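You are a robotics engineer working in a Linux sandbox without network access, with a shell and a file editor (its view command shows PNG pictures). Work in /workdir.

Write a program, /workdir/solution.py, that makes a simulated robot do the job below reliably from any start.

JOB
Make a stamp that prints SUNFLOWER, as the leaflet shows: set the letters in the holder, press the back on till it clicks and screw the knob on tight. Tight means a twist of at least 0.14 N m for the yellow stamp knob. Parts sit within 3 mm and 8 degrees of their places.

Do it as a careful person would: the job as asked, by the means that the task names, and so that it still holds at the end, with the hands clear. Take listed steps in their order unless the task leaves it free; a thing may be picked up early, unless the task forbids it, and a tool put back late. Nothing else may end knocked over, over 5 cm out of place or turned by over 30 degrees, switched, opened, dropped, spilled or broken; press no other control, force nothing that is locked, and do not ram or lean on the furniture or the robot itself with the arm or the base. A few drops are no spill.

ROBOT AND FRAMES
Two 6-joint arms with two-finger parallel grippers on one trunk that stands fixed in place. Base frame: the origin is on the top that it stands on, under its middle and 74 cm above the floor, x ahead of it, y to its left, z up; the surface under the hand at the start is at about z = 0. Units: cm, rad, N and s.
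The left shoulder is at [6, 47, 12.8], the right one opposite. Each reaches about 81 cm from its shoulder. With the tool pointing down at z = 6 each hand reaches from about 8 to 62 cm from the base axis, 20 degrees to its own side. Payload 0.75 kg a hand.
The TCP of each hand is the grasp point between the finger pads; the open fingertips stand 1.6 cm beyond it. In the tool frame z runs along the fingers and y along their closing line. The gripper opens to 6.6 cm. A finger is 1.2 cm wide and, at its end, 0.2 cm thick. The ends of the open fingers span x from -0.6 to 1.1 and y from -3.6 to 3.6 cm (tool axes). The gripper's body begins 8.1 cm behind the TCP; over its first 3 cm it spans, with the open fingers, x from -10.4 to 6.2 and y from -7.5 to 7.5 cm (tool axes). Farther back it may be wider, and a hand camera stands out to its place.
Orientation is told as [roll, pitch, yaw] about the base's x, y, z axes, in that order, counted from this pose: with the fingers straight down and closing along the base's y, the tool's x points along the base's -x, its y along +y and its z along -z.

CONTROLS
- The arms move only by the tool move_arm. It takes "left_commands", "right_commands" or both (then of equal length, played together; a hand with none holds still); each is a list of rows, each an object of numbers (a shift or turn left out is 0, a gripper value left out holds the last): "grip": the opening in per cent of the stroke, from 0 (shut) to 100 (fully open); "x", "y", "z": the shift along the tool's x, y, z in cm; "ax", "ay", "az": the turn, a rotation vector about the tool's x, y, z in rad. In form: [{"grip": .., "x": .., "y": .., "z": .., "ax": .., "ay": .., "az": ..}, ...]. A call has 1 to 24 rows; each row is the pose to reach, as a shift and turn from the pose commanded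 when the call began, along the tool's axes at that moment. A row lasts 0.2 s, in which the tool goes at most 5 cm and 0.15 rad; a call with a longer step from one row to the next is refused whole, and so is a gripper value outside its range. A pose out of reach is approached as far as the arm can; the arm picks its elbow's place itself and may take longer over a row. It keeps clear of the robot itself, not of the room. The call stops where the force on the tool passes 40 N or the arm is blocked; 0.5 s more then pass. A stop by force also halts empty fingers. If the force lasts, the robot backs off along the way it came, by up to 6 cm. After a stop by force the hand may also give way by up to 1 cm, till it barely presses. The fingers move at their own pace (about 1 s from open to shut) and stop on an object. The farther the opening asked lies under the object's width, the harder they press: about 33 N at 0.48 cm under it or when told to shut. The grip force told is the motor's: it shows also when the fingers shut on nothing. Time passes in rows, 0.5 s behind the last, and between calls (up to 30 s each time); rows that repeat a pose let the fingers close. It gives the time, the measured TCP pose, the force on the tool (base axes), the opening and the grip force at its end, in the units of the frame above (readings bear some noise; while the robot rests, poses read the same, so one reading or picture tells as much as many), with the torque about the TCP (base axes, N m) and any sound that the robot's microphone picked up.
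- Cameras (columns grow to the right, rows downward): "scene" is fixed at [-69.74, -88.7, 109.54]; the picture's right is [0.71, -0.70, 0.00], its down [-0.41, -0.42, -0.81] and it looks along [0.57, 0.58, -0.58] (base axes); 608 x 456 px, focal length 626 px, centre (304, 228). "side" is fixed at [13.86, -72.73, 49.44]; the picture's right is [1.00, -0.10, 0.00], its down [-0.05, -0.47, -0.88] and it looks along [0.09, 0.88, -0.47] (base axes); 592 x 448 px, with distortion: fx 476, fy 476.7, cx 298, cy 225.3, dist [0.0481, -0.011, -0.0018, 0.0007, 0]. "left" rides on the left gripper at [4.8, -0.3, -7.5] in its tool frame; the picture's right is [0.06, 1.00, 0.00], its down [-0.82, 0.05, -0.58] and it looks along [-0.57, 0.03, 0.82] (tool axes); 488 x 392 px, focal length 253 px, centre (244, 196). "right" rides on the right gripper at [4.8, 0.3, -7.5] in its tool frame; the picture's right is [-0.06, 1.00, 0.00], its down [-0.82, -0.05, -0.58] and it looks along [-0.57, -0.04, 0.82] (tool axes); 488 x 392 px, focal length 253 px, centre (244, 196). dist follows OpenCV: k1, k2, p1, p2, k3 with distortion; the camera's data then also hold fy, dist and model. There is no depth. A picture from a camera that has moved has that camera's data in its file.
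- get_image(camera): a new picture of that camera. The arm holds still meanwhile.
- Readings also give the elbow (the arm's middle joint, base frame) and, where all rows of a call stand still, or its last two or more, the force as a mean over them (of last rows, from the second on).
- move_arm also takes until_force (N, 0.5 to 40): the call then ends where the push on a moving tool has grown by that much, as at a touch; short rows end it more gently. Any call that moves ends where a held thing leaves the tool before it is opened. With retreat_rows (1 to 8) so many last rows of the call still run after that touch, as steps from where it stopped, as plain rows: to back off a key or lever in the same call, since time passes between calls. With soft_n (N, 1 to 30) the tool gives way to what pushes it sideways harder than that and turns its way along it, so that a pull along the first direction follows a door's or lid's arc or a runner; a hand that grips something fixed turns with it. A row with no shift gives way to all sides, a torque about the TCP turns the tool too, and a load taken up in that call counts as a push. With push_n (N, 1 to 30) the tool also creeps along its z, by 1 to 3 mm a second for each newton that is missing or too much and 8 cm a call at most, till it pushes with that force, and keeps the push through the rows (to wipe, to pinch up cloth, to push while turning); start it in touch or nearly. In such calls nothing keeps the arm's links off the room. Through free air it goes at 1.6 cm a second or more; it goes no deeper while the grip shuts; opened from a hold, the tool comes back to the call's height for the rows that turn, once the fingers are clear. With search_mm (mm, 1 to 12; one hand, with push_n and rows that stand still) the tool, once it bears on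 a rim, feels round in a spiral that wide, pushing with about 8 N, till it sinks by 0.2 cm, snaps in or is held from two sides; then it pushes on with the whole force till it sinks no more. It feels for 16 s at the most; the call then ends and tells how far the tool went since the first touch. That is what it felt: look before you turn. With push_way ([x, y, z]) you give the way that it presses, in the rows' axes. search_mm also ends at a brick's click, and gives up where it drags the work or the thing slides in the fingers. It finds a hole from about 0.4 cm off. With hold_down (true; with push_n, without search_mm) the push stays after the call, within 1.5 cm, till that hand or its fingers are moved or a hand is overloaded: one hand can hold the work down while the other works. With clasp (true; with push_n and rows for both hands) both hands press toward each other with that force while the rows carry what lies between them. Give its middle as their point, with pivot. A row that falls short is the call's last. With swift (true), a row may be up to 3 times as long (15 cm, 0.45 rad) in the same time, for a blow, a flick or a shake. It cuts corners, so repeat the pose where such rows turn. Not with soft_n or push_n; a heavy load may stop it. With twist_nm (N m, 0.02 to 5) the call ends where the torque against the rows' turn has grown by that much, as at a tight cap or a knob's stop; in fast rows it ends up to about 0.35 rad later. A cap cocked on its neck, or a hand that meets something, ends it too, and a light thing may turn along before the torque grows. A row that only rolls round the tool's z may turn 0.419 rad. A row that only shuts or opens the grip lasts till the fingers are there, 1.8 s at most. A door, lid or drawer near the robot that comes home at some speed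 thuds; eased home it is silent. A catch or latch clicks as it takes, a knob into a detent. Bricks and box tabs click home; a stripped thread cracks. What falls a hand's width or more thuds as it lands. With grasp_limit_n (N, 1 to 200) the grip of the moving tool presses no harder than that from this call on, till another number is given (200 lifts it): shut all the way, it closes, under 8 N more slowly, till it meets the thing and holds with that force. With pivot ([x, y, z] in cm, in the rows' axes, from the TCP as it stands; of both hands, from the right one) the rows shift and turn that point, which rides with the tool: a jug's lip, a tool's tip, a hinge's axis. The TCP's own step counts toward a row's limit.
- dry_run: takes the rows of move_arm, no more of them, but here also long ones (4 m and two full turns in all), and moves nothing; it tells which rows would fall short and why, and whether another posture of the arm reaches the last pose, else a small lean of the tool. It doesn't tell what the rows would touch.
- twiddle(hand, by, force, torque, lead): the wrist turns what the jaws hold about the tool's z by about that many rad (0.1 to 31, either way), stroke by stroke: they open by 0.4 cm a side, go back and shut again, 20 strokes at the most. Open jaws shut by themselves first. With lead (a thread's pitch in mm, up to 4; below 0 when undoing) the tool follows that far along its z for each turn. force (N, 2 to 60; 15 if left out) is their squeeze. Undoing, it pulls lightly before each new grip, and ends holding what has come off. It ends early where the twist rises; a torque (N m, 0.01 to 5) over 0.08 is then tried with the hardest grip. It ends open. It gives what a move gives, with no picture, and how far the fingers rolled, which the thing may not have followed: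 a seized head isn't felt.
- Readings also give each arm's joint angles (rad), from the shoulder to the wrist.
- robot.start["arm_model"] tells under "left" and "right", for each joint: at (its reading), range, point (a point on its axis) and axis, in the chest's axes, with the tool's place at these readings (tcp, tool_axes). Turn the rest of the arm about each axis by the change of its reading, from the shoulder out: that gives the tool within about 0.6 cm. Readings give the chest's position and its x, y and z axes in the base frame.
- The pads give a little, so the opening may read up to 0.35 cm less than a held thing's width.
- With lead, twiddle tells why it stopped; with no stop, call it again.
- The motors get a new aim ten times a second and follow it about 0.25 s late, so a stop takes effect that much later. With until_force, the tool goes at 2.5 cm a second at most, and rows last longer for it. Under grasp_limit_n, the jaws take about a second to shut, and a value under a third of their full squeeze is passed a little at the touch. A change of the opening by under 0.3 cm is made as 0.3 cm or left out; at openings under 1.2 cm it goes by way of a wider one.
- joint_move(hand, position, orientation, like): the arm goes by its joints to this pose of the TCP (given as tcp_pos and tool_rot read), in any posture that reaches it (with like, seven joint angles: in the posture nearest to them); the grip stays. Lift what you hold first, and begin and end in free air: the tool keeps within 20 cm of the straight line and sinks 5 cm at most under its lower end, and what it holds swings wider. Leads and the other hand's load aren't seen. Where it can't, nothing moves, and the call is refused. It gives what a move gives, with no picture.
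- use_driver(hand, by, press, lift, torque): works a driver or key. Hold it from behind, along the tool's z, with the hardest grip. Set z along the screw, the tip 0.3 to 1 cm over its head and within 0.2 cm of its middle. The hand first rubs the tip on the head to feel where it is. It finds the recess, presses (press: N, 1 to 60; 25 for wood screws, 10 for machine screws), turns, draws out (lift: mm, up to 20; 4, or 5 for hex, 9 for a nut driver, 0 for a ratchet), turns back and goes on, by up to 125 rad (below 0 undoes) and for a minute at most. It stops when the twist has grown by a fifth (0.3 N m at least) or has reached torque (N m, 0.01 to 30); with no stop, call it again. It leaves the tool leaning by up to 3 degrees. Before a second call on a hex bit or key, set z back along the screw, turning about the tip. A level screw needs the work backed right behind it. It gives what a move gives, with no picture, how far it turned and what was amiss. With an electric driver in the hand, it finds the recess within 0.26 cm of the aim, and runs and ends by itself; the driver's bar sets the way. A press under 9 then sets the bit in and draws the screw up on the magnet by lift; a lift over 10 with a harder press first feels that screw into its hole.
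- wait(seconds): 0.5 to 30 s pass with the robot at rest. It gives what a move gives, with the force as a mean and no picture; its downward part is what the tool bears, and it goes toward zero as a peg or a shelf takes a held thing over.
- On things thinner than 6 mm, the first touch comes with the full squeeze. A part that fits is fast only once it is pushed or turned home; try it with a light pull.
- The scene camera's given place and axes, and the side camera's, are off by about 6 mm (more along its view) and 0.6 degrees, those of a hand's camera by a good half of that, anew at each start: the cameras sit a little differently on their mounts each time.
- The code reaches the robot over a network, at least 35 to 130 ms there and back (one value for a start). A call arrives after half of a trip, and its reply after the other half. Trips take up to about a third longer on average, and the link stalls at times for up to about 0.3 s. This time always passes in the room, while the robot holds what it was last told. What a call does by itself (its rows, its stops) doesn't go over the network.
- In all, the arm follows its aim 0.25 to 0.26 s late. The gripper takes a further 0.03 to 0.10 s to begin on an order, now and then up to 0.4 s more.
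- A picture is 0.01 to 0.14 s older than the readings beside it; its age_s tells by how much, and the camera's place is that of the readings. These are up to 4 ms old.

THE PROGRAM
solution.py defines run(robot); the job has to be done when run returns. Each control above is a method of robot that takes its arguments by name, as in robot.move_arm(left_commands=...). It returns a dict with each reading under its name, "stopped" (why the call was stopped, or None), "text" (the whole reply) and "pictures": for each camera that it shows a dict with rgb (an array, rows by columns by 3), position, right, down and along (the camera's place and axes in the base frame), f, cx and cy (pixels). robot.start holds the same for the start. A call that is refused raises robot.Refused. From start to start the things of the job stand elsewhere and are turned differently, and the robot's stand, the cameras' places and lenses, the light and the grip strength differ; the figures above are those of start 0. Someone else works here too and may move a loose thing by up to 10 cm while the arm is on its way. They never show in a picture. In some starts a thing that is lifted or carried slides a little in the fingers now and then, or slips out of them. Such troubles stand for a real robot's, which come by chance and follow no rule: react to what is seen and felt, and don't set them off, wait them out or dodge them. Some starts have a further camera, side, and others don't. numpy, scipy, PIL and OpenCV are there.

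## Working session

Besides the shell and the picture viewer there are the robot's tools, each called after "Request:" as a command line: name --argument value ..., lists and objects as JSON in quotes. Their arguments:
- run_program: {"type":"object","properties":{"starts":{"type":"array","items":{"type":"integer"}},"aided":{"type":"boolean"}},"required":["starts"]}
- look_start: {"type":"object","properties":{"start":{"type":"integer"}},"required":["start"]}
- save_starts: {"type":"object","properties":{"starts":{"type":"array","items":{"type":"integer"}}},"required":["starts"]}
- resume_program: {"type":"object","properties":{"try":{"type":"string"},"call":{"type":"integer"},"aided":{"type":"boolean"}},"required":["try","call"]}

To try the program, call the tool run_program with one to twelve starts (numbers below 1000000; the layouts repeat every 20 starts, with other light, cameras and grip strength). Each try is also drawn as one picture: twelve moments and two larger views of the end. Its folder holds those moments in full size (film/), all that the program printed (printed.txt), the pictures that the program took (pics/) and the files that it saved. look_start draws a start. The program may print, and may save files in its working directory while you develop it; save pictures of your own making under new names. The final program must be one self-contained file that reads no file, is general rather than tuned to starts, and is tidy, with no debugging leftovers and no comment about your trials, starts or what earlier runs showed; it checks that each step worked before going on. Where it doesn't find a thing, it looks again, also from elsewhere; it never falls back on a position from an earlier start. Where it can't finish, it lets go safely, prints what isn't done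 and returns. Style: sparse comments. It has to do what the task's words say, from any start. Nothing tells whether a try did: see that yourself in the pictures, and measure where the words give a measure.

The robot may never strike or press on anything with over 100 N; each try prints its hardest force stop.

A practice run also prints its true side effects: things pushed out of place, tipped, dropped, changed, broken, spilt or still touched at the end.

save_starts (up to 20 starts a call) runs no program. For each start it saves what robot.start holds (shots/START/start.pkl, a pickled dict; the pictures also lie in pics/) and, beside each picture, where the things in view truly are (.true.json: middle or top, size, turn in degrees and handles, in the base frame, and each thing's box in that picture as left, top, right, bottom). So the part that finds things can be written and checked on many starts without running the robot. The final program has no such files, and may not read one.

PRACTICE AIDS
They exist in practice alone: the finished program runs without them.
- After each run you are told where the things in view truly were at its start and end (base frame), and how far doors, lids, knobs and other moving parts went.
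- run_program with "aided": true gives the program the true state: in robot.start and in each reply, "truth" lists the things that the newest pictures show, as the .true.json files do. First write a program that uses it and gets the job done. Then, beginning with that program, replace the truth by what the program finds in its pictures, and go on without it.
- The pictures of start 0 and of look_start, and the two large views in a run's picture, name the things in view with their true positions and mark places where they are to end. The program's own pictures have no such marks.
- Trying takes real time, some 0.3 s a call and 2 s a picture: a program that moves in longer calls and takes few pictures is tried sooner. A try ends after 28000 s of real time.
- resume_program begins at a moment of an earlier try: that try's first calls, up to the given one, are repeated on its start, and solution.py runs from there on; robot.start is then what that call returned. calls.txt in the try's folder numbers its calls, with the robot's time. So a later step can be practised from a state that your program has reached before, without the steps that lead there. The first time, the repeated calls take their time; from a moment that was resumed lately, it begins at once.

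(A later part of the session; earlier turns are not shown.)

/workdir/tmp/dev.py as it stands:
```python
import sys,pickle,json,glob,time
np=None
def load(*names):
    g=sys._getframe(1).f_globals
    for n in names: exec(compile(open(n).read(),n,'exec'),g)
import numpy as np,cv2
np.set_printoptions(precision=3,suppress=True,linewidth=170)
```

Request:
run_program --starts '[120,122,124,125,126,128,130,133,134,135,136,137]' --aided true

```text
start 120: the program ran to its end; ended at 764 s after 521 calls; force stops 0; side effects: none; picture: runs/030_start120/film.png
truly, at the start (base frame, cm): letter o peg middle [45.2, 13.8, 3.1], turned 159.0 degrees; letter f peg middle [33.3, 33.3, 3.1], turned -78.0 degrees; letter s peg middle [39.5, -11.0, 3.1], turned -136.0 degrees; letter w peg middle [31.9, -9.4, 3.1], turned 165.0 degrees; letter e peg middle [17.5, 8.4, 2.2], turned -113.0 degrees; letter r peg middle [29.5, 27.0, 3.1], turned 16.0 degrees; letter n peg middle [19.6, 19.5, 2.2], turned -80.0 degrees; letter l peg middle [25.0, -0.5, 3.1], turned -165.0 degrees; letter u peg middle [17.3, -19.6, 2.2], turned 101.0 degrees; stamp back middle [44.5, -2.8, 2.0], turned -91.0 degrees; yellow stamp knob middle [34.3, 6.8, 2.7], turned -151.0 degrees; letter a peg middle [33.5, 24.5, 3.3], turned -90.0 degrees; letter y peg middle [33.5, -18.5, 3.3], turned -90.0 degrees; letter holder middle [29.0, 3.0, 4.1], turned -90.0 degrees; letter d peg middle [26.5, 29.0, 3.3], turned -90.0 degrees; stamp board middle [36.5, 3.0, 1.4], turned -90.0 degrees
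truly, at the end (base frame, cm): letter o peg middle [29.0, 1.3, 3.4], turned 90.0 degrees; letter f peg middle [29.0, 4.8, 3.4], turned -90.0 degrees; letter s peg middle [29.0, 10.1, 3.4], turned -90.0 degrees; letter w peg middle [29.0, -0.4, 3.4], turned -90.0 degrees; letter e peg middle [29.0, -2.2, 3.4], turned -90.0 degrees; letter r peg middle [29.0, -4.0, 3.4], turned -90.0 degrees; letter n peg middle [29.0, 6.6, 3.4], turned -90.0 degrees; letter l peg middle [29.0, 3.1, 3.4], turned -90.0 degrees; letter u peg middle [29.0, 8.3, 3.4], turned -90.0 degrees; stamp back middle [29.0, 3.1, 6.6], turned -90.0 degrees; yellow stamp knob middle [29.0, 3.1, 8.5], turned -44.0 degrees; letter d peg middle [26.5, 29.0, 3.3], turned -90.0 degrees; letter a peg middle [33.5, 24.5, 3.3], turned -90.0 degrees; letter y peg middle [33.5, -18.5, 3.3], turned -90.0 degrees
t764 real1393 cpu88 looks98 ['100:stopped in row 9 (right hand']

start 122: the program ran to its end; ended at 674 s after 432 calls; force stops 0; side effects: none; picture: runs/030_start122/film.png
truly, at the start (base frame, cm): letter o peg middle [35.8, 8.5, 3.1], turned -19.0 degrees; letter f peg middle [36.1, 35.7, 3.1], turned 36.0 degrees; letter s peg middle [36.8, -14.5, 3.1], turned -105.0 degrees; letter w peg middle [32.0, -29.1, 3.1], turned 56.0 degrees; letter e peg middle [30.3, 22.6, 3.1], turned 65.0 degrees; letter r peg middle [18.8, 19.8, 2.2], turned -45.0 degrees; letter n peg middle [30.3, -23.1, 3.1], turned -76.0 degrees; letter l peg middle [25.3, 12.5, 3.1], turned 163.0 degrees; letter u peg middle [23.8, -10.3, 3.1], turned 151.0 degrees; stamp back middle [44.5, -5.4, 2.0], turned 100.0 degrees; yellow stamp knob middle [46.0, 13.7, 2.7], turned -13.0 degrees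; letter holder middle [29.0, 3.0, 4.1], turned -90.0 degrees; stamp board middle [36.5, 3.0, 1.4], turned -90.0 degrees; letter a peg middle [33.5, 24.5, 3.3], turned -90.0 degrees; letter y peg middle [33.5, -18.5, 3.3], turned -90.0 degrees; letter d peg middle [26.5, 29.0, 3.3], turned -90.0 degrees
truly, at the end (base frame, cm): letter o peg middle [29.0, 1.3, 3.4], turned -91.0 degrees; letter f peg middle [29.0, 4.8, 3.4], turned -90.0 degrees; letter s peg middle [29.0, 10.0, 3.4], turned -90.0 degrees; letter w peg middle [29.0, -0.4, 3.4], turned -90.0 degrees; letter e peg middle [29.0, -2.2, 3.4], turned -90.0 degrees; letter r peg middle [29.0, -4.0, 3.4], turned -90.0 degrees; letter n peg middle [29.0, 6.5, 3.4], turned -90.0 degrees; letter l peg middle [29.0, 3.1, 3.4], turned -90.0 degrees; letter u peg middle [29.1, 8.3, 3.4], turned -90.0 degrees; stamp back middle [29.0, 3.0, 6.6], turned 90.0 degrees; yellow stamp knob middle [29.0, 3.0, 8.5], turned 138.0 degrees; letter d peg middle [26.5, 29.0, 3.3], turned -90.0 degrees; letter a peg middle [33.5, 24.5, 3.3], turned -90.0 degrees; letter y peg middle [33.5, -18.5, 3.3], turned -90.0 degrees
t674 real1207 cpu86 looks91 []

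start 124: the program ran to its end; ended at 728 s after 409 calls; force stops 0; side effects: none; picture: runs/030_start124/film.png
truly, at the start (base frame, cm): letter o peg middle [47.9, -4.7, 3.1], turned 72.0 degrees; letter f peg middle [37.8, 28.3, 3.1], turned 77.0 degrees; letter s peg middle [32.9, 3.0, 3.1], turned -69.0 degrees; letter w peg middle [33.1, -29.4, 3.1], turned 66.0 degrees; letter e peg middle [19.1, 4.0, 2.2], turned 23.0 degrees; letter r peg middle [23.3, 8.5, 3.1], turned 110.0 degrees; letter n peg middle [21.2, -0.4, 3.1], turned -89.0 degrees; letter l peg middle [18.8, -7.5, 2.2], turned 66.0 degrees; letter u peg middle [17.7, -14.1, 2.2], turned -154.0 degrees; stamp back middle [41.7, -1.5, 2.3], turned -82.0 degrees; yellow stamp knob middle [34.4, 7.9, 2.7], turned 180.0 degrees; letter a peg middle [33.5, 24.5, 3.3], turned -90.0 degrees; letter holder middle [29.0, 3.0, 4.1], turned -90.0 degrees; letter y peg middle [33.5, -18.5, 3.3], turned -90.0 degrees; stamp board middle [36.5, 3.0, 1.4], turned -90.0 degrees; letter d peg middle [26.5, 29.0, 3.3], turned -90.0 degrees
truly, at the end (base frame, cm): letter o peg middle [29.0, 1.2, 3.4], turned 90.0 degrees; letter f peg middle [29.0, 4.7, 3.4], turned -90.0 degrees; letter s peg middle [29.0, 10.0, 3.4], turned -90.0 degrees; letter w peg middle [29.0, -0.5, 3.4], turned -90.0 degrees; letter e peg middle [29.0, -2.3, 3.4], turned -90.0 degrees; letter r peg middle [29.0, -4.0, 3.4], turned -90.0 degrees; letter n peg middle [29.0, 6.5, 3.4], turned -90.0 degrees; letter l peg middle [29.0, 3.0, 3.4], turned -90.0 degrees; letter u peg middle [29.0, 8.2, 3.4], turned -90.0 degrees; stamp back middle [29.0, 3.0, 6.6], turned -90.0 degrees; yellow stamp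 knob middle [29.0, 3.0, 8.5], turned -52.0 degrees; letter d peg middle [26.5, 29.0, 3.3], turned -90.0 degrees; letter a peg middle [33.5, 24.5, 3.3], turned -90.0 degrees; letter y peg middle [33.5, -18.5, 3.3], turned -90.0 degrees
t728 real1353 cpu156 looks103 []

start 125: the program ran to its end; ended at 964 s after 525 calls; force stops 0; side effects: none; picture: runs/030_start125/film.png
truly, at the start (base frame, cm): letter o peg middle [30.7, 8.5, 3.1], turned 119.0 degrees; letter f peg middle [28.5, 29.0, 3.3], turned -90.0 degrees; letter s peg middle [28.9, -7.9, 3.1], turned 146.0 degrees; letter w peg middle [33.0, -30.0, 3.1], turned -59.0 degrees; letter e peg middle [11.2, 9.6, 0.8], turned 81.0 degrees; letter r peg middle [18.4, 1.8, 3.1], turned 35.0 degrees; letter n peg middle [13.5, -16.4, 0.8], turned -49.0 degrees; letter l peg middle [12.7, -5.8, 2.2], turned 38.0 degrees; letter u peg middle [16.1, -5.2, 3.1], turned -144.0 degrees; stamp back middle [36.5, 23.5, 2.0], turned 65.0 degrees; yellow stamp knob middle [42.9, -3.6, 2.7], turned -99.0 degrees; letter y peg middle [28.5, -18.5, 3.3], turned -90.0 degrees; letter a peg middle [28.5, 24.5, 3.3], turned -90.0 degrees; letter holder middle [24.0, 3.0, 4.1], turned -90.0 degrees; stamp board middle [31.5, 3.0, 1.4], turned -90.0 degrees; letter d peg middle [21.5, 29.0, 3.3], turned -90.0 degrees
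truly, at the end (base frame, cm): letter o peg middle [24.0, 1.3, 3.4], turned 90.0 degrees; letter f peg middle [24.0, 4.8, 3.4], turned -90.0 degrees; letter s peg middle [24.0, 10.1, 3.4], turned 90.0 degrees; letter w peg middle [24.0, -0.4, 3.4], turned -90.0 degrees; letter e peg middle [24.0, -2.2, 3.4], turned -90.0 degrees; letter r peg middle [24.0, -3.9, 3.4], turned -90.0 degrees; letter n peg middle [24.0, 6.5, 3.4], turned 91.0 degrees; letter l peg middle [24.0, 3.1, 3.4], turned -90.0 degrees; letter u peg middle [24.0, 8.3, 3.4], turned -90.0 degrees; stamp back middle [24.0, 3.0, 6.6], turned 90.0 degrees; yellow stamp knob middle [24.0, 3.0, 8.5], turned 80.0 degrees; letter d peg middle [21.5, 29.0, 3.3], turned -90.0 degrees; letter a peg middle [28.5, 24.5, 3.3], turned -90.0 degrees; letter y peg middle [28.5, -18.5, 3.3], turned -90.0 degrees
t964 real1622 cpu203 looks140 ['158:stopped in row 8 (right hand', '353:stopped in row 8 (right hand']

start 126: the program ran to its end; ended at 641 s after 394 calls; force stops 0; side effects: none; picture: runs/030_start126/film.png
truly, at the start (base frame, cm): letter o peg middle [47.4, -11.9, 3.1], turned 98.0 degrees; letter f peg middle [33.6, 23.0, 3.1], turned 113.0 degrees; letter s peg middle [38.1, -15.9, 3.1], turned -154.0 degrees; letter w peg middle [36.1, -38.8, 3.1], turned -96.0 degrees; letter e peg middle [19.6, 2.7, 2.2], turned -70.0 degrees; letter r peg middle [22.3, -10.1, 3.1], turned 24.0 degrees; letter n peg middle [28.3, -36.4, 3.1], turned -144.0 degrees; letter l peg middle [17.0, -0.9, 2.2], turned -165.0 degrees; letter u peg middle [19.7, -16.5, 2.2], turned 174.0 degrees; stamp back middle [36.5, -0.4, 2.0], turned 89.0 degrees; yellow stamp knob middle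 [45.9, -19.6, 2.7], turned -64.0 degrees; letter holder middle [29.0, -7.0, 4.1], turned -90.0 degrees; letter a peg middle [33.5, 14.5, 3.3], turned -90.0 degrees; stamp board middle [36.5, -7.0, 1.4], turned -90.0 degrees; letter d peg middle [26.5, 19.0, 3.3], turned -90.0 degrees; letter y peg middle [33.5, -28.5, 3.3], turned -90.0 degrees
truly, at the end (base frame, cm): letter o peg middle [29.0, -8.7, 3.4], turned 90.0 degrees; letter f peg middle [29.0, -5.2, 3.4], turned -90.0 degrees; letter s peg middle [29.0, 0.1, 3.4], turned -90.0 degrees; letter w peg middle [29.0, -10.4, 3.4], turned -90.0 degrees; letter e peg middle [29.0, -12.2, 3.4], turned -90.0 degrees; letter r peg middle [28.9, -13.9, 3.4], turned -90.0 degrees; letter n peg middle [29.0, -3.5, 3.4], turned -90.0 degrees; letter l peg middle [29.0, -7.0, 3.4], turned -89.0 degrees; letter u peg middle [29.0, -1.7, 3.4], turned -90.0 degrees; stamp back middle [29.0, -7.0, 6.6], turned 90.0 degrees; yellow stamp knob middle [29.0, -7.0, 8.5], turned -51.0 degrees; letter y peg middle [33.5, -28.5, 3.3], turned -90.0 degrees; letter d peg middle [26.5, 19.0, 3.3], turned -90.0 degrees; letter a peg middle [33.5, 14.5, 3.3], turned -90.0 degrees
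t641 real1135 cpu106 looks97 ['465:it is not where it was seen']

start 128: the program ran to its end; ended at 903 s after 501 calls; force stops 0; side effects: none; picture: runs/030_start128/film.png
truly, at the start (base frame, cm): letter o peg middle [32.4, 25.8, 3.1], turned 19.0 degrees; letter f peg middle [33.5, 48.3, 3.1], turned -52.0 degrees; letter s peg middle [34.1, 5.9, 3.1], turned 8.0 degrees; letter w peg middle [36.0, -15.7, 3.1], turned 6.0 degrees; letter e peg middle [20.9, 28.8, 3.1], turned -18.0 degrees; letter r peg middle [16.8, 32.9, 2.2], turned 137.0 degrees; letter n peg middle [17.3, -2.8, 2.2], turned 165.0 degrees; letter l peg middle [15.5, 18.1, 0.8], turned -150.0 degrees; letter u peg middle [21.0, 3.8, 3.1], turned -113.0 degrees; stamp back middle [45.6, 21.7, 2.0], turned 64.0 degrees; yellow stamp knob middle [45.3, -3.8, 2.7], turned -145.0 degrees; letter y peg middle [33.5, -8.5, 3.3], turned -90.0 degrees; letter holder middle [29.0, 13.0, 4.1], turned -90.0 degrees; stamp board middle [36.5, 13.0, 1.4], turned -90.0 degrees; letter a peg middle [33.5, 34.5, 3.3], turned -90.0 degrees; letter d peg middle [26.5, 39.0, 3.3], turned -90.0 degrees
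truly, at the end (base frame, cm): letter o peg middle [29.0, 11.3, 3.4], turned -90.0 degrees; letter f peg middle [29.0, 14.8, 3.4], turned -90.0 degrees; letter w peg middle [29.0, 9.6, 3.4], turned -90.0 degrees; letter e peg middle [29.0, 7.8, 3.4], turned -90.0 degrees; letter r peg middle [28.9, 6.0, 3.4], turned -90.0 degrees; letter n peg middle [29.0, 16.6, 3.4], turned -90.0 degrees; letter l peg middle [29.0, 13.1, 3.4], turned -90.0 degrees; letter u peg middle [29.0, 18.3, 3.4], turned -90.0 degrees; stamp back middle [29.0, 13.0, 6.6], turned 90.0 degrees; yellow stamp knob middle [29.0, 13.0, 8.5], turned 33.0 degrees; letter d peg middle [26.5, 39.0, 3.3], turned -90.0 degrees; letter a peg middle [33.5, 34.5, 3.3], turned -90.0 degrees
t902 real1495 cpu178 looks127 ['73:it is not down in its slot']

start 130: the program ran to its end; ended at 714 s after 445 calls; force stops 0; side effects: none; picture: runs/030_start130/film.png
truly, at the start (base frame, cm): letter o peg middle [34.1, 17.0, 3.1], turned -132.0 degrees; letter f peg middle [34.1, 38.9, 3.1], turned 93.0 degrees; letter s peg middle [43.8, -8.1, 3.1], turned 152.0 degrees; letter w peg middle [33.7, -24.3, 3.1], turned 113.0 degrees; letter e peg middle [22.4, -0.3, 3.1], turned -90.0 degrees; letter r peg middle [17.4, 9.7, 2.2], turned -18.0 degrees; letter n peg middle [25.4, 0.3, 3.1], turned -165.0 degrees; letter l peg middle [26.9, -21.2, 3.1], turned 73.0 degrees; letter u peg middle [19.2, -3.5, 2.2], turned 118.0 degrees; stamp back middle [45.8, 21.9, 2.0], turned 104.0 degrees; yellow stamp knob middle [37.3, 1.5, 2.7], turned -78.0 degrees; letter holder middle [29.0, 8.0, 4.1], turned -90.0 degrees; stamp board middle [36.5, 8.0, 1.4], turned -90.0 degrees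; letter a peg middle [33.5, 29.5, 3.3], turned -90.0 degrees; letter y peg middle [33.5, -13.5, 3.3], turned -90.0 degrees; letter d peg middle [26.5, 34.0, 3.3], turned -90.0 degrees
truly, at the end (base frame, cm): letter o peg middle [29.0, 6.3, 3.4], turned -91.0 degrees; letter f peg middle [29.0, 9.8, 3.4], turned -90.0 degrees; letter s peg middle [29.0, 15.1, 3.4], turned 90.0 degrees; letter w peg middle [29.0, 4.5, 3.4], turned -90.0 degrees; letter e peg middle [29.0, 2.8, 3.4], turned -90.0 degrees; letter r peg middle [28.9, 1.1, 3.4], turned -90.0 degrees; letter n peg middle [29.1, 11.5, 3.4], turned -90.0 degrees; letter l peg middle [29.0, 8.1, 3.4], turned -90.0 degrees; letter u peg middle [29.0, 13.3, 3.4], turned -90.0 degrees; stamp back middle [29.0, 8.0, 6.6], turned 90.0 degrees; yellow stamp knob middle [29.0, 8.0, 8.5], turned 80.0 degrees; letter d peg middle [26.5, 34.0, 3.3], turned -90.0 degrees; letter a peg middle [33.5, 29.5, 3.3], turned -90.0 degrees; letter y peg middle [33.5, -13.5, 3.3], turned -90.0 degrees
t714 real1233 cpu88 looks111 ['367:it has shifted in the finger', '546:stopped in row 9 (left hand)']

start 133: the program ran to its end; ended at 911 s after 513 calls; force stops 0; side effects: none; picture: runs/030_start133/film.png
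truly, at the start (base frame, cm): letter o peg middle [38.1, -2.6, 3.1], turned 26.0 degrees; letter f peg middle [30.3, 30.5, 3.1], turned -21.0 degrees; letter s peg middle [34.9, -22.1, 3.1], turned 33.0 degrees; letter w peg middle [30.6, -31.6, 3.1], turned 95.0 degrees; letter e peg middle [12.7, 17.1, 2.2], turned -58.0 degrees; letter r peg middle [20.0, 4.3, 3.1], turned 15.0 degrees; letter n peg middle [17.2, -19.8, 3.1], turned -15.0 degrees; letter l peg middle [13.3, 3.4, 2.2], turned 82.0 degrees; letter u peg middle [20.1, -5.2, 3.1], turned -137.0 degrees; stamp back middle [35.0, 14.2, 2.5], turned 95.0 degrees; yellow stamp knob middle [28.5, 0.7, 2.7], turned 178.0 degrees; letter y peg middle [28.5, -23.5, 3.3], turned -90.0 degrees; letter a peg middle [28.5, 19.5, 3.3], turned -90.0 degrees; letter holder middle [24.0, -2.0, 4.1], turned -90.0 degrees; stamp board middle [31.5, -2.0, 1.4], turned -90.0 degrees; letter d peg middle [21.5, 24.0, 3.3], turned -90.0 degrees
truly, at the end (base frame, cm): letter o peg middle [24.0, -3.7, 3.4], turned 90.0 degrees; letter f peg middle [24.0, -0.2, 3.4], turned -90.0 degrees; letter s peg middle [24.0, 5.0, 3.4], turned 90.0 degrees; letter w peg middle [24.0, -5.5, 3.4], turned -90.0 degrees; letter e peg middle [24.0, -7.2, 3.4], turned -90.0 degrees; letter r peg middle [24.0, -9.0, 3.4], turned -90.0 degrees; letter n peg middle [24.0, 1.5, 3.4], turned -90.0 degrees; letter l peg middle [24.0, -2.0, 3.4], turned -90.0 degrees; letter u peg middle [24.0, 3.2, 3.4], turned -90.0 degrees; stamp back middle [24.0, -2.0, 6.6], turned -90.0 degrees; yellow stamp knob middle [24.0, -2.0, 8.5], turned -35.0 degrees; letter y peg middle [28.5, -23.5, 3.3], turned -90.0 degrees; letter d peg middle [21.5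, 24.0, 3.3], turned -90.0 degrees; letter a peg middle [28.5, 19.5, 3.3], turned -90.0 degrees
t910 real1497 cpu172 looks128 ['218:stopped in row 9 (right hand', '562:stopped in row 8 (right hand', '696:stopped in row 9 (left hand)']

start 134: the program ran to its end; ended at 815 s after 481 calls; force stops 0; side effects: none; picture: runs/030_start134/film.png
truly, at the start (base frame, cm): letter o peg middle [38.1, -3.5, 3.1], turned 6.0 degrees; letter f peg middle [34.4, 32.2, 3.1], turned 135.0 degrees; letter s peg middle [44.7, -3.0, 3.1], turned -11.0 degrees; letter w peg middle [36.6, -28.4, 3.1], turned 82.0 degrees; letter e peg middle [26.2, 16.0, 3.1], turned -170.0 degrees; letter r peg middle [23.1, -3.1, 3.1], turned -115.0 degrees; letter n peg middle [17.1, 9.6, 0.8], turned -128.0 degrees; letter l peg middle [18.2, -3.6, 2.2], turned -163.0 degrees; letter u peg middle [14.7, 4.1, 0.8], turned -124.0 degrees; stamp back middle [43.4, 9.8, 2.0], turned 40.0 degrees; yellow stamp knob middle [36.0, -14.1, 2.7], turned -137.0 degrees; letter a peg middle [33.5, 24.5, 3.3], turned -90.0 degrees; letter y peg middle [33.5, -18.5, 3.3], turned -90.0 degrees; letter holder middle [29.0, 3.0, 4.1], turned -90.0 degrees; letter d peg middle [26.5, 29.0, 3.3], turned -90.0 degrees; stamp board middle [36.5, 3.0, 1.4], turned -90.0 degrees
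truly, at the end (base frame, cm): letter o peg middle [29.0, 1.2, 3.4], turned 89.0 degrees; letter f peg middle [29.0, 4.7, 3.4], turned -90.0 degrees; letter s peg middle [29.0, 10.0, 3.4], turned 89.0 degrees; letter w peg middle [29.0, -0.5, 3.4], turned -92.0 degrees; letter e peg middle [29.0, -2.3, 3.4], turned -91.0 degrees; letter r peg middle [29.0, -4.0, 3.4], turned -90.0 degrees; letter n peg middle [29.1, 6.5, 3.4], turned -90.0 degrees; letter l peg middle [29.0, 3.0, 3.4], turned -90.0 degrees; letter u peg middle [29.1, 8.2, 3.4], turned -90.0 degrees; stamp back middle [29.0, 2.9, 6.6], turned 90.0 degrees; yellow stamp knob middle [29.0, 2.9, 8.5], turned -80.0 degrees; letter d peg middle [26.5, 29.0, 3.3], turned -90.0 degrees; letter a peg middle [33.5, 24.5, 3.3], turned -90.0 degrees; letter y peg middle [33.5, -18.5, 3.3], turned -90.0 degrees
t814 real1429 cpu139 looks121 []

start 135: the program ran to its end; ended at 672 s after 376 calls; force stops 0; side effects: none; picture: runs/030_start135/film.png
truly, at the start (base frame, cm): letter o peg middle [35.1, 14.5, 3.1], turned 70.0 degrees; letter f peg middle [32.4, 23.6, 3.1], turned -11.0 degrees; letter s peg middle [39.7, -19.2, 3.1], turned -28.0 degrees; letter w peg middle [30.5, -37.0, 3.1], turned 9.0 degrees; letter e peg middle [21.4, -14.3, 3.1], turned 88.0 degrees; letter r peg middle [12.1, 3.0, 2.2], turned -170.0 degrees; letter n peg middle [18.4, -7.5, 3.1], turned -128.0 degrees; letter l peg middle [12.6, -21.9, 2.2], turned 21.0 degrees; letter u peg middle [17.8, -1.9, 3.1], turned 22.0 degrees; stamp back middle [34.4, -6.1, 2.7], turned -88.0 degrees; yellow stamp knob middle [40.5, -5.9, 2.7], turned 24.0 degrees; letter a peg middle [28.5, 19.5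, 3.3], turned -90.0 degrees; letter y peg middle [28.5, -23.5, 3.3], turned -90.0 degrees; letter holder middle [24.0, -2.0, 4.1], turned -90.0 degrees; stamp board middle [31.5, -2.0, 1.4], turned -90.0 degrees; stamp leaflet middle [58.3, -2.0, 13.3], turned -90.0 degrees
truly, at the end (base frame, cm): letter o peg middle [24.0, -3.7, 3.4], turned 90.0 degrees; letter f peg middle [24.0, -0.2, 3.4], turned -90.0 degrees; letter s peg middle [24.0, 5.1, 3.4], turned 90.0 degrees; letter w peg middle [24.0, -5.5, 3.4], turned -90.0 degrees; letter e peg middle [24.0, -7.2, 3.4], turned -90.0 degrees; letter r peg middle [24.0, -9.0, 3.4], turned -90.0 degrees; letter n peg middle [24.0, 1.5, 3.4], turned -90.0 degrees; letter l peg middle [24.0, -2.0, 3.4], turned -90.0 degrees; letter u peg middle [24.0, 3.3, 3.4], turned -90.0 degrees; stamp back middle [24.0, -2.0, 6.6], turned -90.0 degrees; yellow stamp knob middle [24.0, -2.0, 8.5], turned -152.0 degrees; letter d peg middle [21.5, 24.0, 3.3], turned -90.0 degrees; letter y peg middle [28.5, -23.5, 3.3], turned -90.0 degrees; letter a peg middle [28.5, 19.5, 3.3], turned -90.0 degrees
t672 real1119 cpu84 looks93 []

start 136: the program ran to its end; ended at 619 s after 382 calls; force stops 0; side effects: none; picture: runs/030_start136/film.png
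truly, at the start (base frame, cm): letter o peg middle [44.4, -0.5, 3.1], turned -107.0 degrees; letter f peg middle [34.8, 36.4, 3.1], turned -98.0 degrees; letter s peg middle [43.8, -18.5, 3.1], turned -2.0 degrees; letter w peg middle [36.9, -30.0, 3.1], turned 21.0 degrees; letter e peg middle [29.5, 27.5, 3.1], turned -115.0 degrees; letter r peg middle [24.2, 2.1, 3.1], turned -70.0 degrees; letter n peg middle [24.3, -7.4, 3.1], turned 168.0 degrees; letter l peg middle [26.6, -11.1, 3.1], turned -106.0 degrees; letter u peg middle [18.7, -20.7, 2.2], turned 19.0 degrees; stamp back middle [37.1, -3.4, 2.0], turned -72.0 degrees; yellow stamp knob middle [46.0, 4.5, 2.7], turned 49.0 degrees; letter y peg middle [33.5, -18.5, 3.3], turned -90.0 degrees; letter holder middle [29.0, 3.0, 4.1], turned -90.0 degrees; letter a peg middle [33.5, 24.5, 3.3], turned -90.0 degrees; stamp board middle [36.5, 3.0, 1.4], turned -90.0 degrees; letter d peg middle [26.5, 29.0, 3.3], turned -90.0 degrees
truly, at the end (base frame, cm): letter o peg middle [29.0, 1.3, 3.4], turned -90.0 degrees; letter f peg middle [29.0, 4.8, 3.4], turned -90.0 degrees; letter s peg middle [29.0, 10.1, 3.4], turned 90.0 degrees; letter w peg middle [29.0, -0.4, 3.4], turned -90.0 degrees; letter e peg middle [29.0, -2.2, 3.4], turned -90.0 degrees; letter r peg middle [29.0, -4.0, 3.4], turned -90.0 degrees; letter n peg middle [29.0, 6.6, 3.4], turned 90.0 degrees; letter l peg middle [29.0, 3.1, 3.4], turned -90.0 degrees; letter u peg middle [29.0, 8.3, 3.4], turned -90.0 degrees; stamp back middle [29.0, 3.1, 6.6], turned -90.0 degrees; yellow stamp knob middle [29.0, 3.1, 8.5], turned -159.0 degrees; letter d peg middle [26.5, 29.0, 3.3], turned -90.0 degrees; letter a peg middle [33.5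, 24.5, 3.3], turned -90.0 degrees; letter y peg middle [33.5, -18.5, 3.3], turned -90.0 degrees
t619 real1134 cpu92 looks98 []

start 137: the program ran to its end; ended at 870 s after 462 calls; force stops 0; side effects: none; picture: runs/030_start137/film.png
truly, at the start (base frame, cm): letter o peg middle [44.0, 30.2, 3.1], turned 60.0 degrees; letter f peg middle [36.4, 35.9, 3.1], turned -16.0 degrees; letter s peg middle [48.7, 17.1, 3.1], turned -81.0 degrees; letter w peg middle [36.6, -17.9, 3.1], turned -147.0 degrees; letter e peg middle [25.2, 15.7, 3.1], turned -164.0 degrees; letter r peg middle [22.6, 36.5, 3.1], turned -19.0 degrees; letter n peg middle [17.5, 10.6, 2.2], turned -83.0 degrees; letter l peg middle [27.5, 0.2, 2.4], turned -90.0 degrees; letter u peg middle [18.6, 6.7, 2.2], turned 49.0 degrees; stamp back middle [39.5, 17.0, 2.8], turned -90.0 degrees; yellow stamp knob middle [34.4, 7.8, 2.7], turned -76.0 degrees; letter a peg middle [33.5, 34.5, 3.3], turned -90.0 degrees; letter d peg middle [26.5, 39.0, 3.3], turned -90.0 degrees; letter holder middle [29.0, 13.0, 4.1], turned -90.0 degrees; stamp board middle [36.5, 13.0, 1.4], turned -90.0 degrees; stamp leaflet middle [63.3, 13.0, 13.3], turned -90.0 degrees
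truly, at the end (base frame, cm): letter o peg middle [29.0, 11.3, 3.4], turned -91.0 degrees; letter f peg middle [29.0, 14.8, 3.4], turned -91.0 degrees; letter s peg middle [29.0, 20.0, 3.4], turned -90.0 degrees; letter w peg middle [29.0, 9.5, 3.4], turned -90.0 degrees; letter e peg middle [29.0, 7.8, 3.4], turned -90.0 degrees; letter r peg middle [29.0, 6.0, 3.4], turned -91.0 degrees; letter n peg middle [29.0, 16.5, 3.4], turned -90.0 degrees; letter l peg middle [29.0, 13.0, 3.4], turned -90.0 degrees; letter u peg middle [29.0, 18.3, 3.4], turned -91.0 degrees; stamp back middle [29.0, 13.0, 6.6], turned -90.0 degrees; yellow stamp knob middle [29.0, 13.0, 8.5], turned 43.0 degrees; letter d peg middle [26.5, 39.0, 3.3], turned -90.0 degrees; letter a peg middle [33.5, 34.5, 3.3], turned -90.0 degrees; letter holder middle [29.0, 13.0, 4.1], turned -90.0 degrees; stamp board middle [36.5, 13.0, 1.4], turned -90.0 degrees
t870 real1495 cpu215 looks105 []
```

```bash
cd /workdir; awk '$1>=45 && $1<=135' runs/030_start128/log.txt | cut -c1-190; grep -c . runs/030_start128/log.txt; ls runs/030_start128/film
```

```text
  48.0 c21 look 7 l 2.6s 0.84/402 h133 mv [-0.2, -0.0, -0.2] S*:0.94/s1 back~:0.98/1 y?:0.73/y4 s?:0.92/l1
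  48.0 c21    lower [-0.3, -0.5, 46.8, 4.9, 2.4, 3.6] [0.7, -0.8, 1.4]
  52.6 c23 look 8 l 2.2s 0.82/360 h140 mv [-0.4, 0.1, 0.2] S*:0.96/s2 back~:0.95/1 y?:0.93/y4 s?:0.84/l1
  55.9 c24    lower [-0.9, 0.2, 25.2, 3.3, 3.9, -1.3] [0.1, 0.3, -2.1]
  55.9 c24    before [-0.9, 0.2, 25.2, 3.3, 3.9, -1.3] [0.1, 0.3, -2.1]
  67.2 c32    felt [-0.2, -1.4, 11.2, -5.2, -2.8, 0.1] [-1.1, -1.3, 11.4]
  72.6 c36 look 9 l 3.5s 0.83/441 h166 mv [0.1, -0.0, -0.1] S:0.82/s4 back~:1.00/1 y?:0.96/y5 w?:0.51/w1 s?:0.94/l1
  72.6 c36 SETBACK it is not down in its slot ['run', 'make', 'g', 'set_letter']
  72.6 c36 >> set_letter 0
  72.6 c36 PLAN S [-7.49, 6.53, 4.22] up1.00 left pitch -0.48 cost 0.0 final 0.0s
  78.3 c39 look 10 l 3.2s 0.85/485 h173 mv [0.1, -0.0, 0.2] S:0.89/s3 back~:1.00/1 y?:0.89/y5 s?:0.91/l1
  83.5 c41 look 11 l 0.9s 0.80/382 h218 mv [-0.1, 0.0, 0.1] S:0.73/s4 back~:0.88/1 s?:0.81/l1
  90.3 c47 look 12 l 2.4s 0.83/395 h119 mv [0.2, 0.3, -0.2] S*:0.83/s3 y?:0.97/y5 w?:0.71/w1 s?:0.94/l1 +back~:0.00/94 LOST back:1.00/1
  90.3 c47    picked 1.39 [0.1, -0.1, -3.2, 0.9, -131.4, -4.4]
  94.5 c49 look 13 l 3.1s 0.84/380 h112 mv [0.2, -0.2, 0.2] S*:0.80/s3 y?:0.88/y4 back~:0.78/94 l?:0.98/l1
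  99.6 c51 look 14 l 2.9s 0.83/365 h124 mv [-0.4, 0.1, -0.1] S*:0.91/s1 y?:0.90/y5 w?:0.88/w1 back~:0.83/94 l?:0.95/l1
 104.3 c53    lower [0.5, 0.1, 46.2, -1.1, -2.7, 3.0] [-2.2, 2.5, -1.2]
 106.1 c55 look 15 l 1.9s 0.81/332 h129 mv [0.1, -0.4, 0.1] S*:0.94/s1 y?:0.81/y6 w?:0.60/w1 back~:0.90/94 l?:0.86/l1
 111.5 c59    lower [1.0, 0.5, 26.2, 0.6, -2.7, 2.6] [0.4, -1.1, 0.8]
 111.5 c59    before [1.0, 0.5, 26.2, 0.6, -2.7, 2.6] [0.4, -1.1, 0.8]
 115.6 c61    felt [0.1, 0.1, 8.6, -0.8, -1.8, -1.1] [0.0, -1.2, 1.5]
 120.1 c65 look 16 l 2.9s 0.82/387 h173 mv [0.0, 0.0, 0.0] S:0.98/s0 y?:0.81/y5 W:0.75/w1 back~:0.90/94 l?:0.94/l1
 120.1 c65 >> set_letter 1
 120.1 c65 >> inspect o?
 125.0 c67 look 17 l 1.3s 0.76/595 h28 mv [0.6, -0.4, -0.0] O:0.99/o1 y?:1.00/y6 W:0.75/w1 knob:0.84/1 +back~:0.00/1 LOST back:0.57/94
 125.0 c67 >> inspect d?
 128.6 c69 look 18 l 1.3s 0.87/768 h40 mv [-0.2, -0.2, -0.3] D:1.00/d1 a?:1.00/a1 S:1.00/s1 O:0.90/o1 back~:0.96/1 l?:0.99/l1
 128.6 c69 >> inspect f?
 132.3 c71 look 19 l 0.7s 0.87/586 h0 mv [0.5, 0.3, 0.4] D:1.00/d1 A:0.94/a1 O:0.86/o1 F:0.98/f1 back~:0.97/1
 132.3 c71 >> scan 8
277
00_0s.png
01_41s.png
02_69s.png
03_113s.png
04_144s.png
05_211s.png
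06_270s.png
07_378s.png
08_473s.png
09_654s.png
10_770s.png
11_903s.png
```

View /workdir/runs/030_start128/film.png

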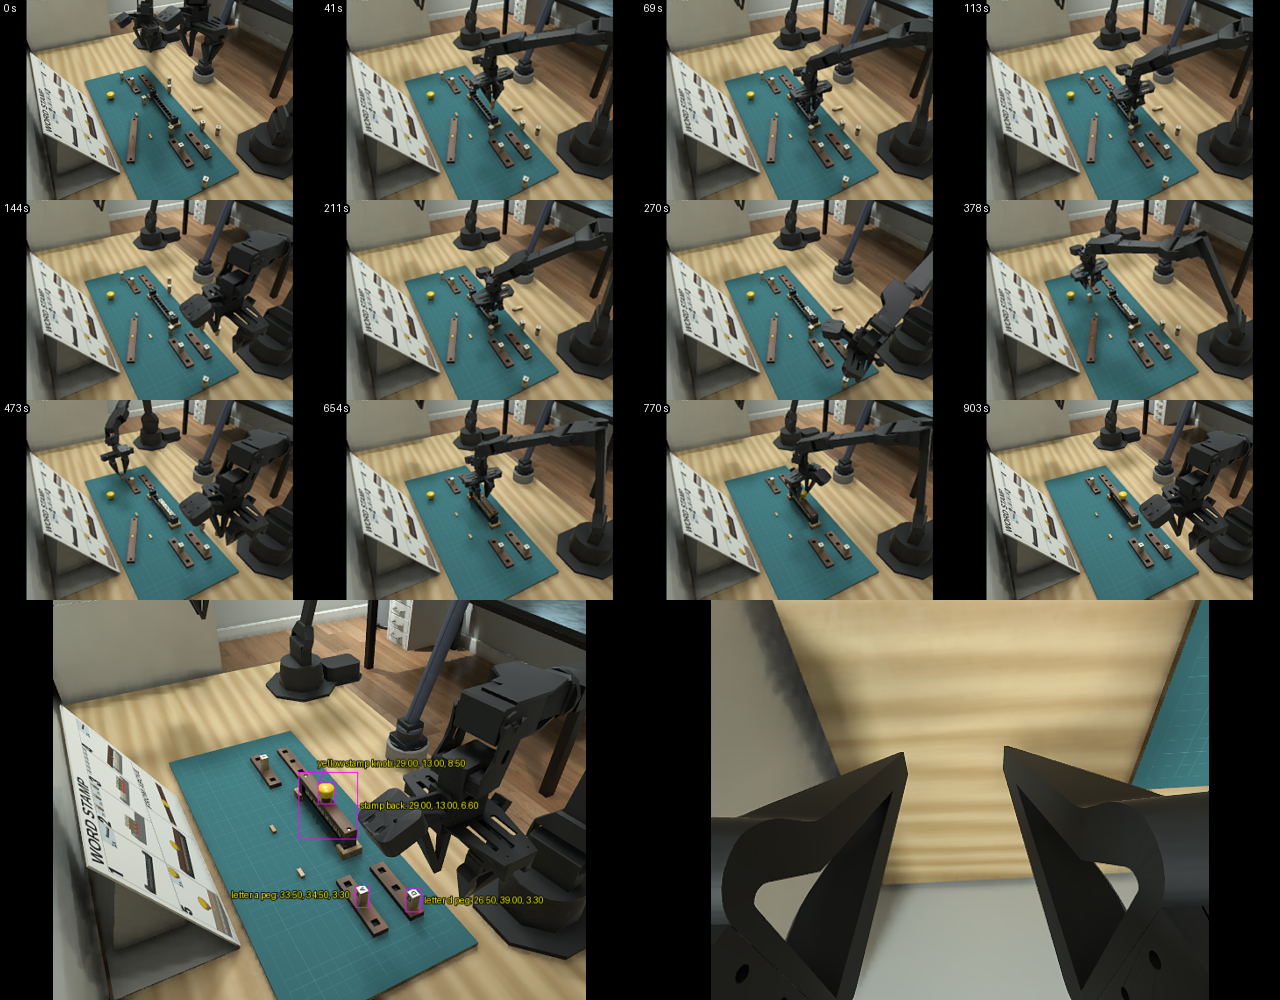

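```bash
cd /workdir; python tmp/lg.py 030_start128 1.5 2 9 12; sed -n 20,40p tmp/lg.py
```

```text
def grid(ims,cols,out='/workdir/tmp/a.png'):
    while len(ims)%cols: ims.append(ims[0]*0)
    cv2.imwrite(out,np.vstack([np.hstack(ims[i:i+cols]) for i in range(0,len(ims),cols)]))
if __name__=='__main__':
    L=entries(sys.argv[1]); S=float(sys.argv[2]); ims=[]
    for a in sys.argv[4:]:
        e=L[int(a.rstrip('r'))]; v=mkview(e); sc=things(e)
        im=overlay(v,sc,[] if a[-1]=='r' else sc[1:],S)[:int(300*S)][::-1,::-1].copy(); cv2.putText(im,a,(5,15),0,.5,(0,0,255),1)
        for t,l in zip(sc[2:],e['labels']):
            uv,d=v.project(t.middle())
            if d>1 and v.inside(uv) and a[-1]!='r': cv2.putText(im,l,(int((488-uv[0])*S)+12,int((300-uv[1])*S)),0,.5,(0,255,255),1)
        ims.append(im)
    grid(ims,int(sys.argv[3]))
```

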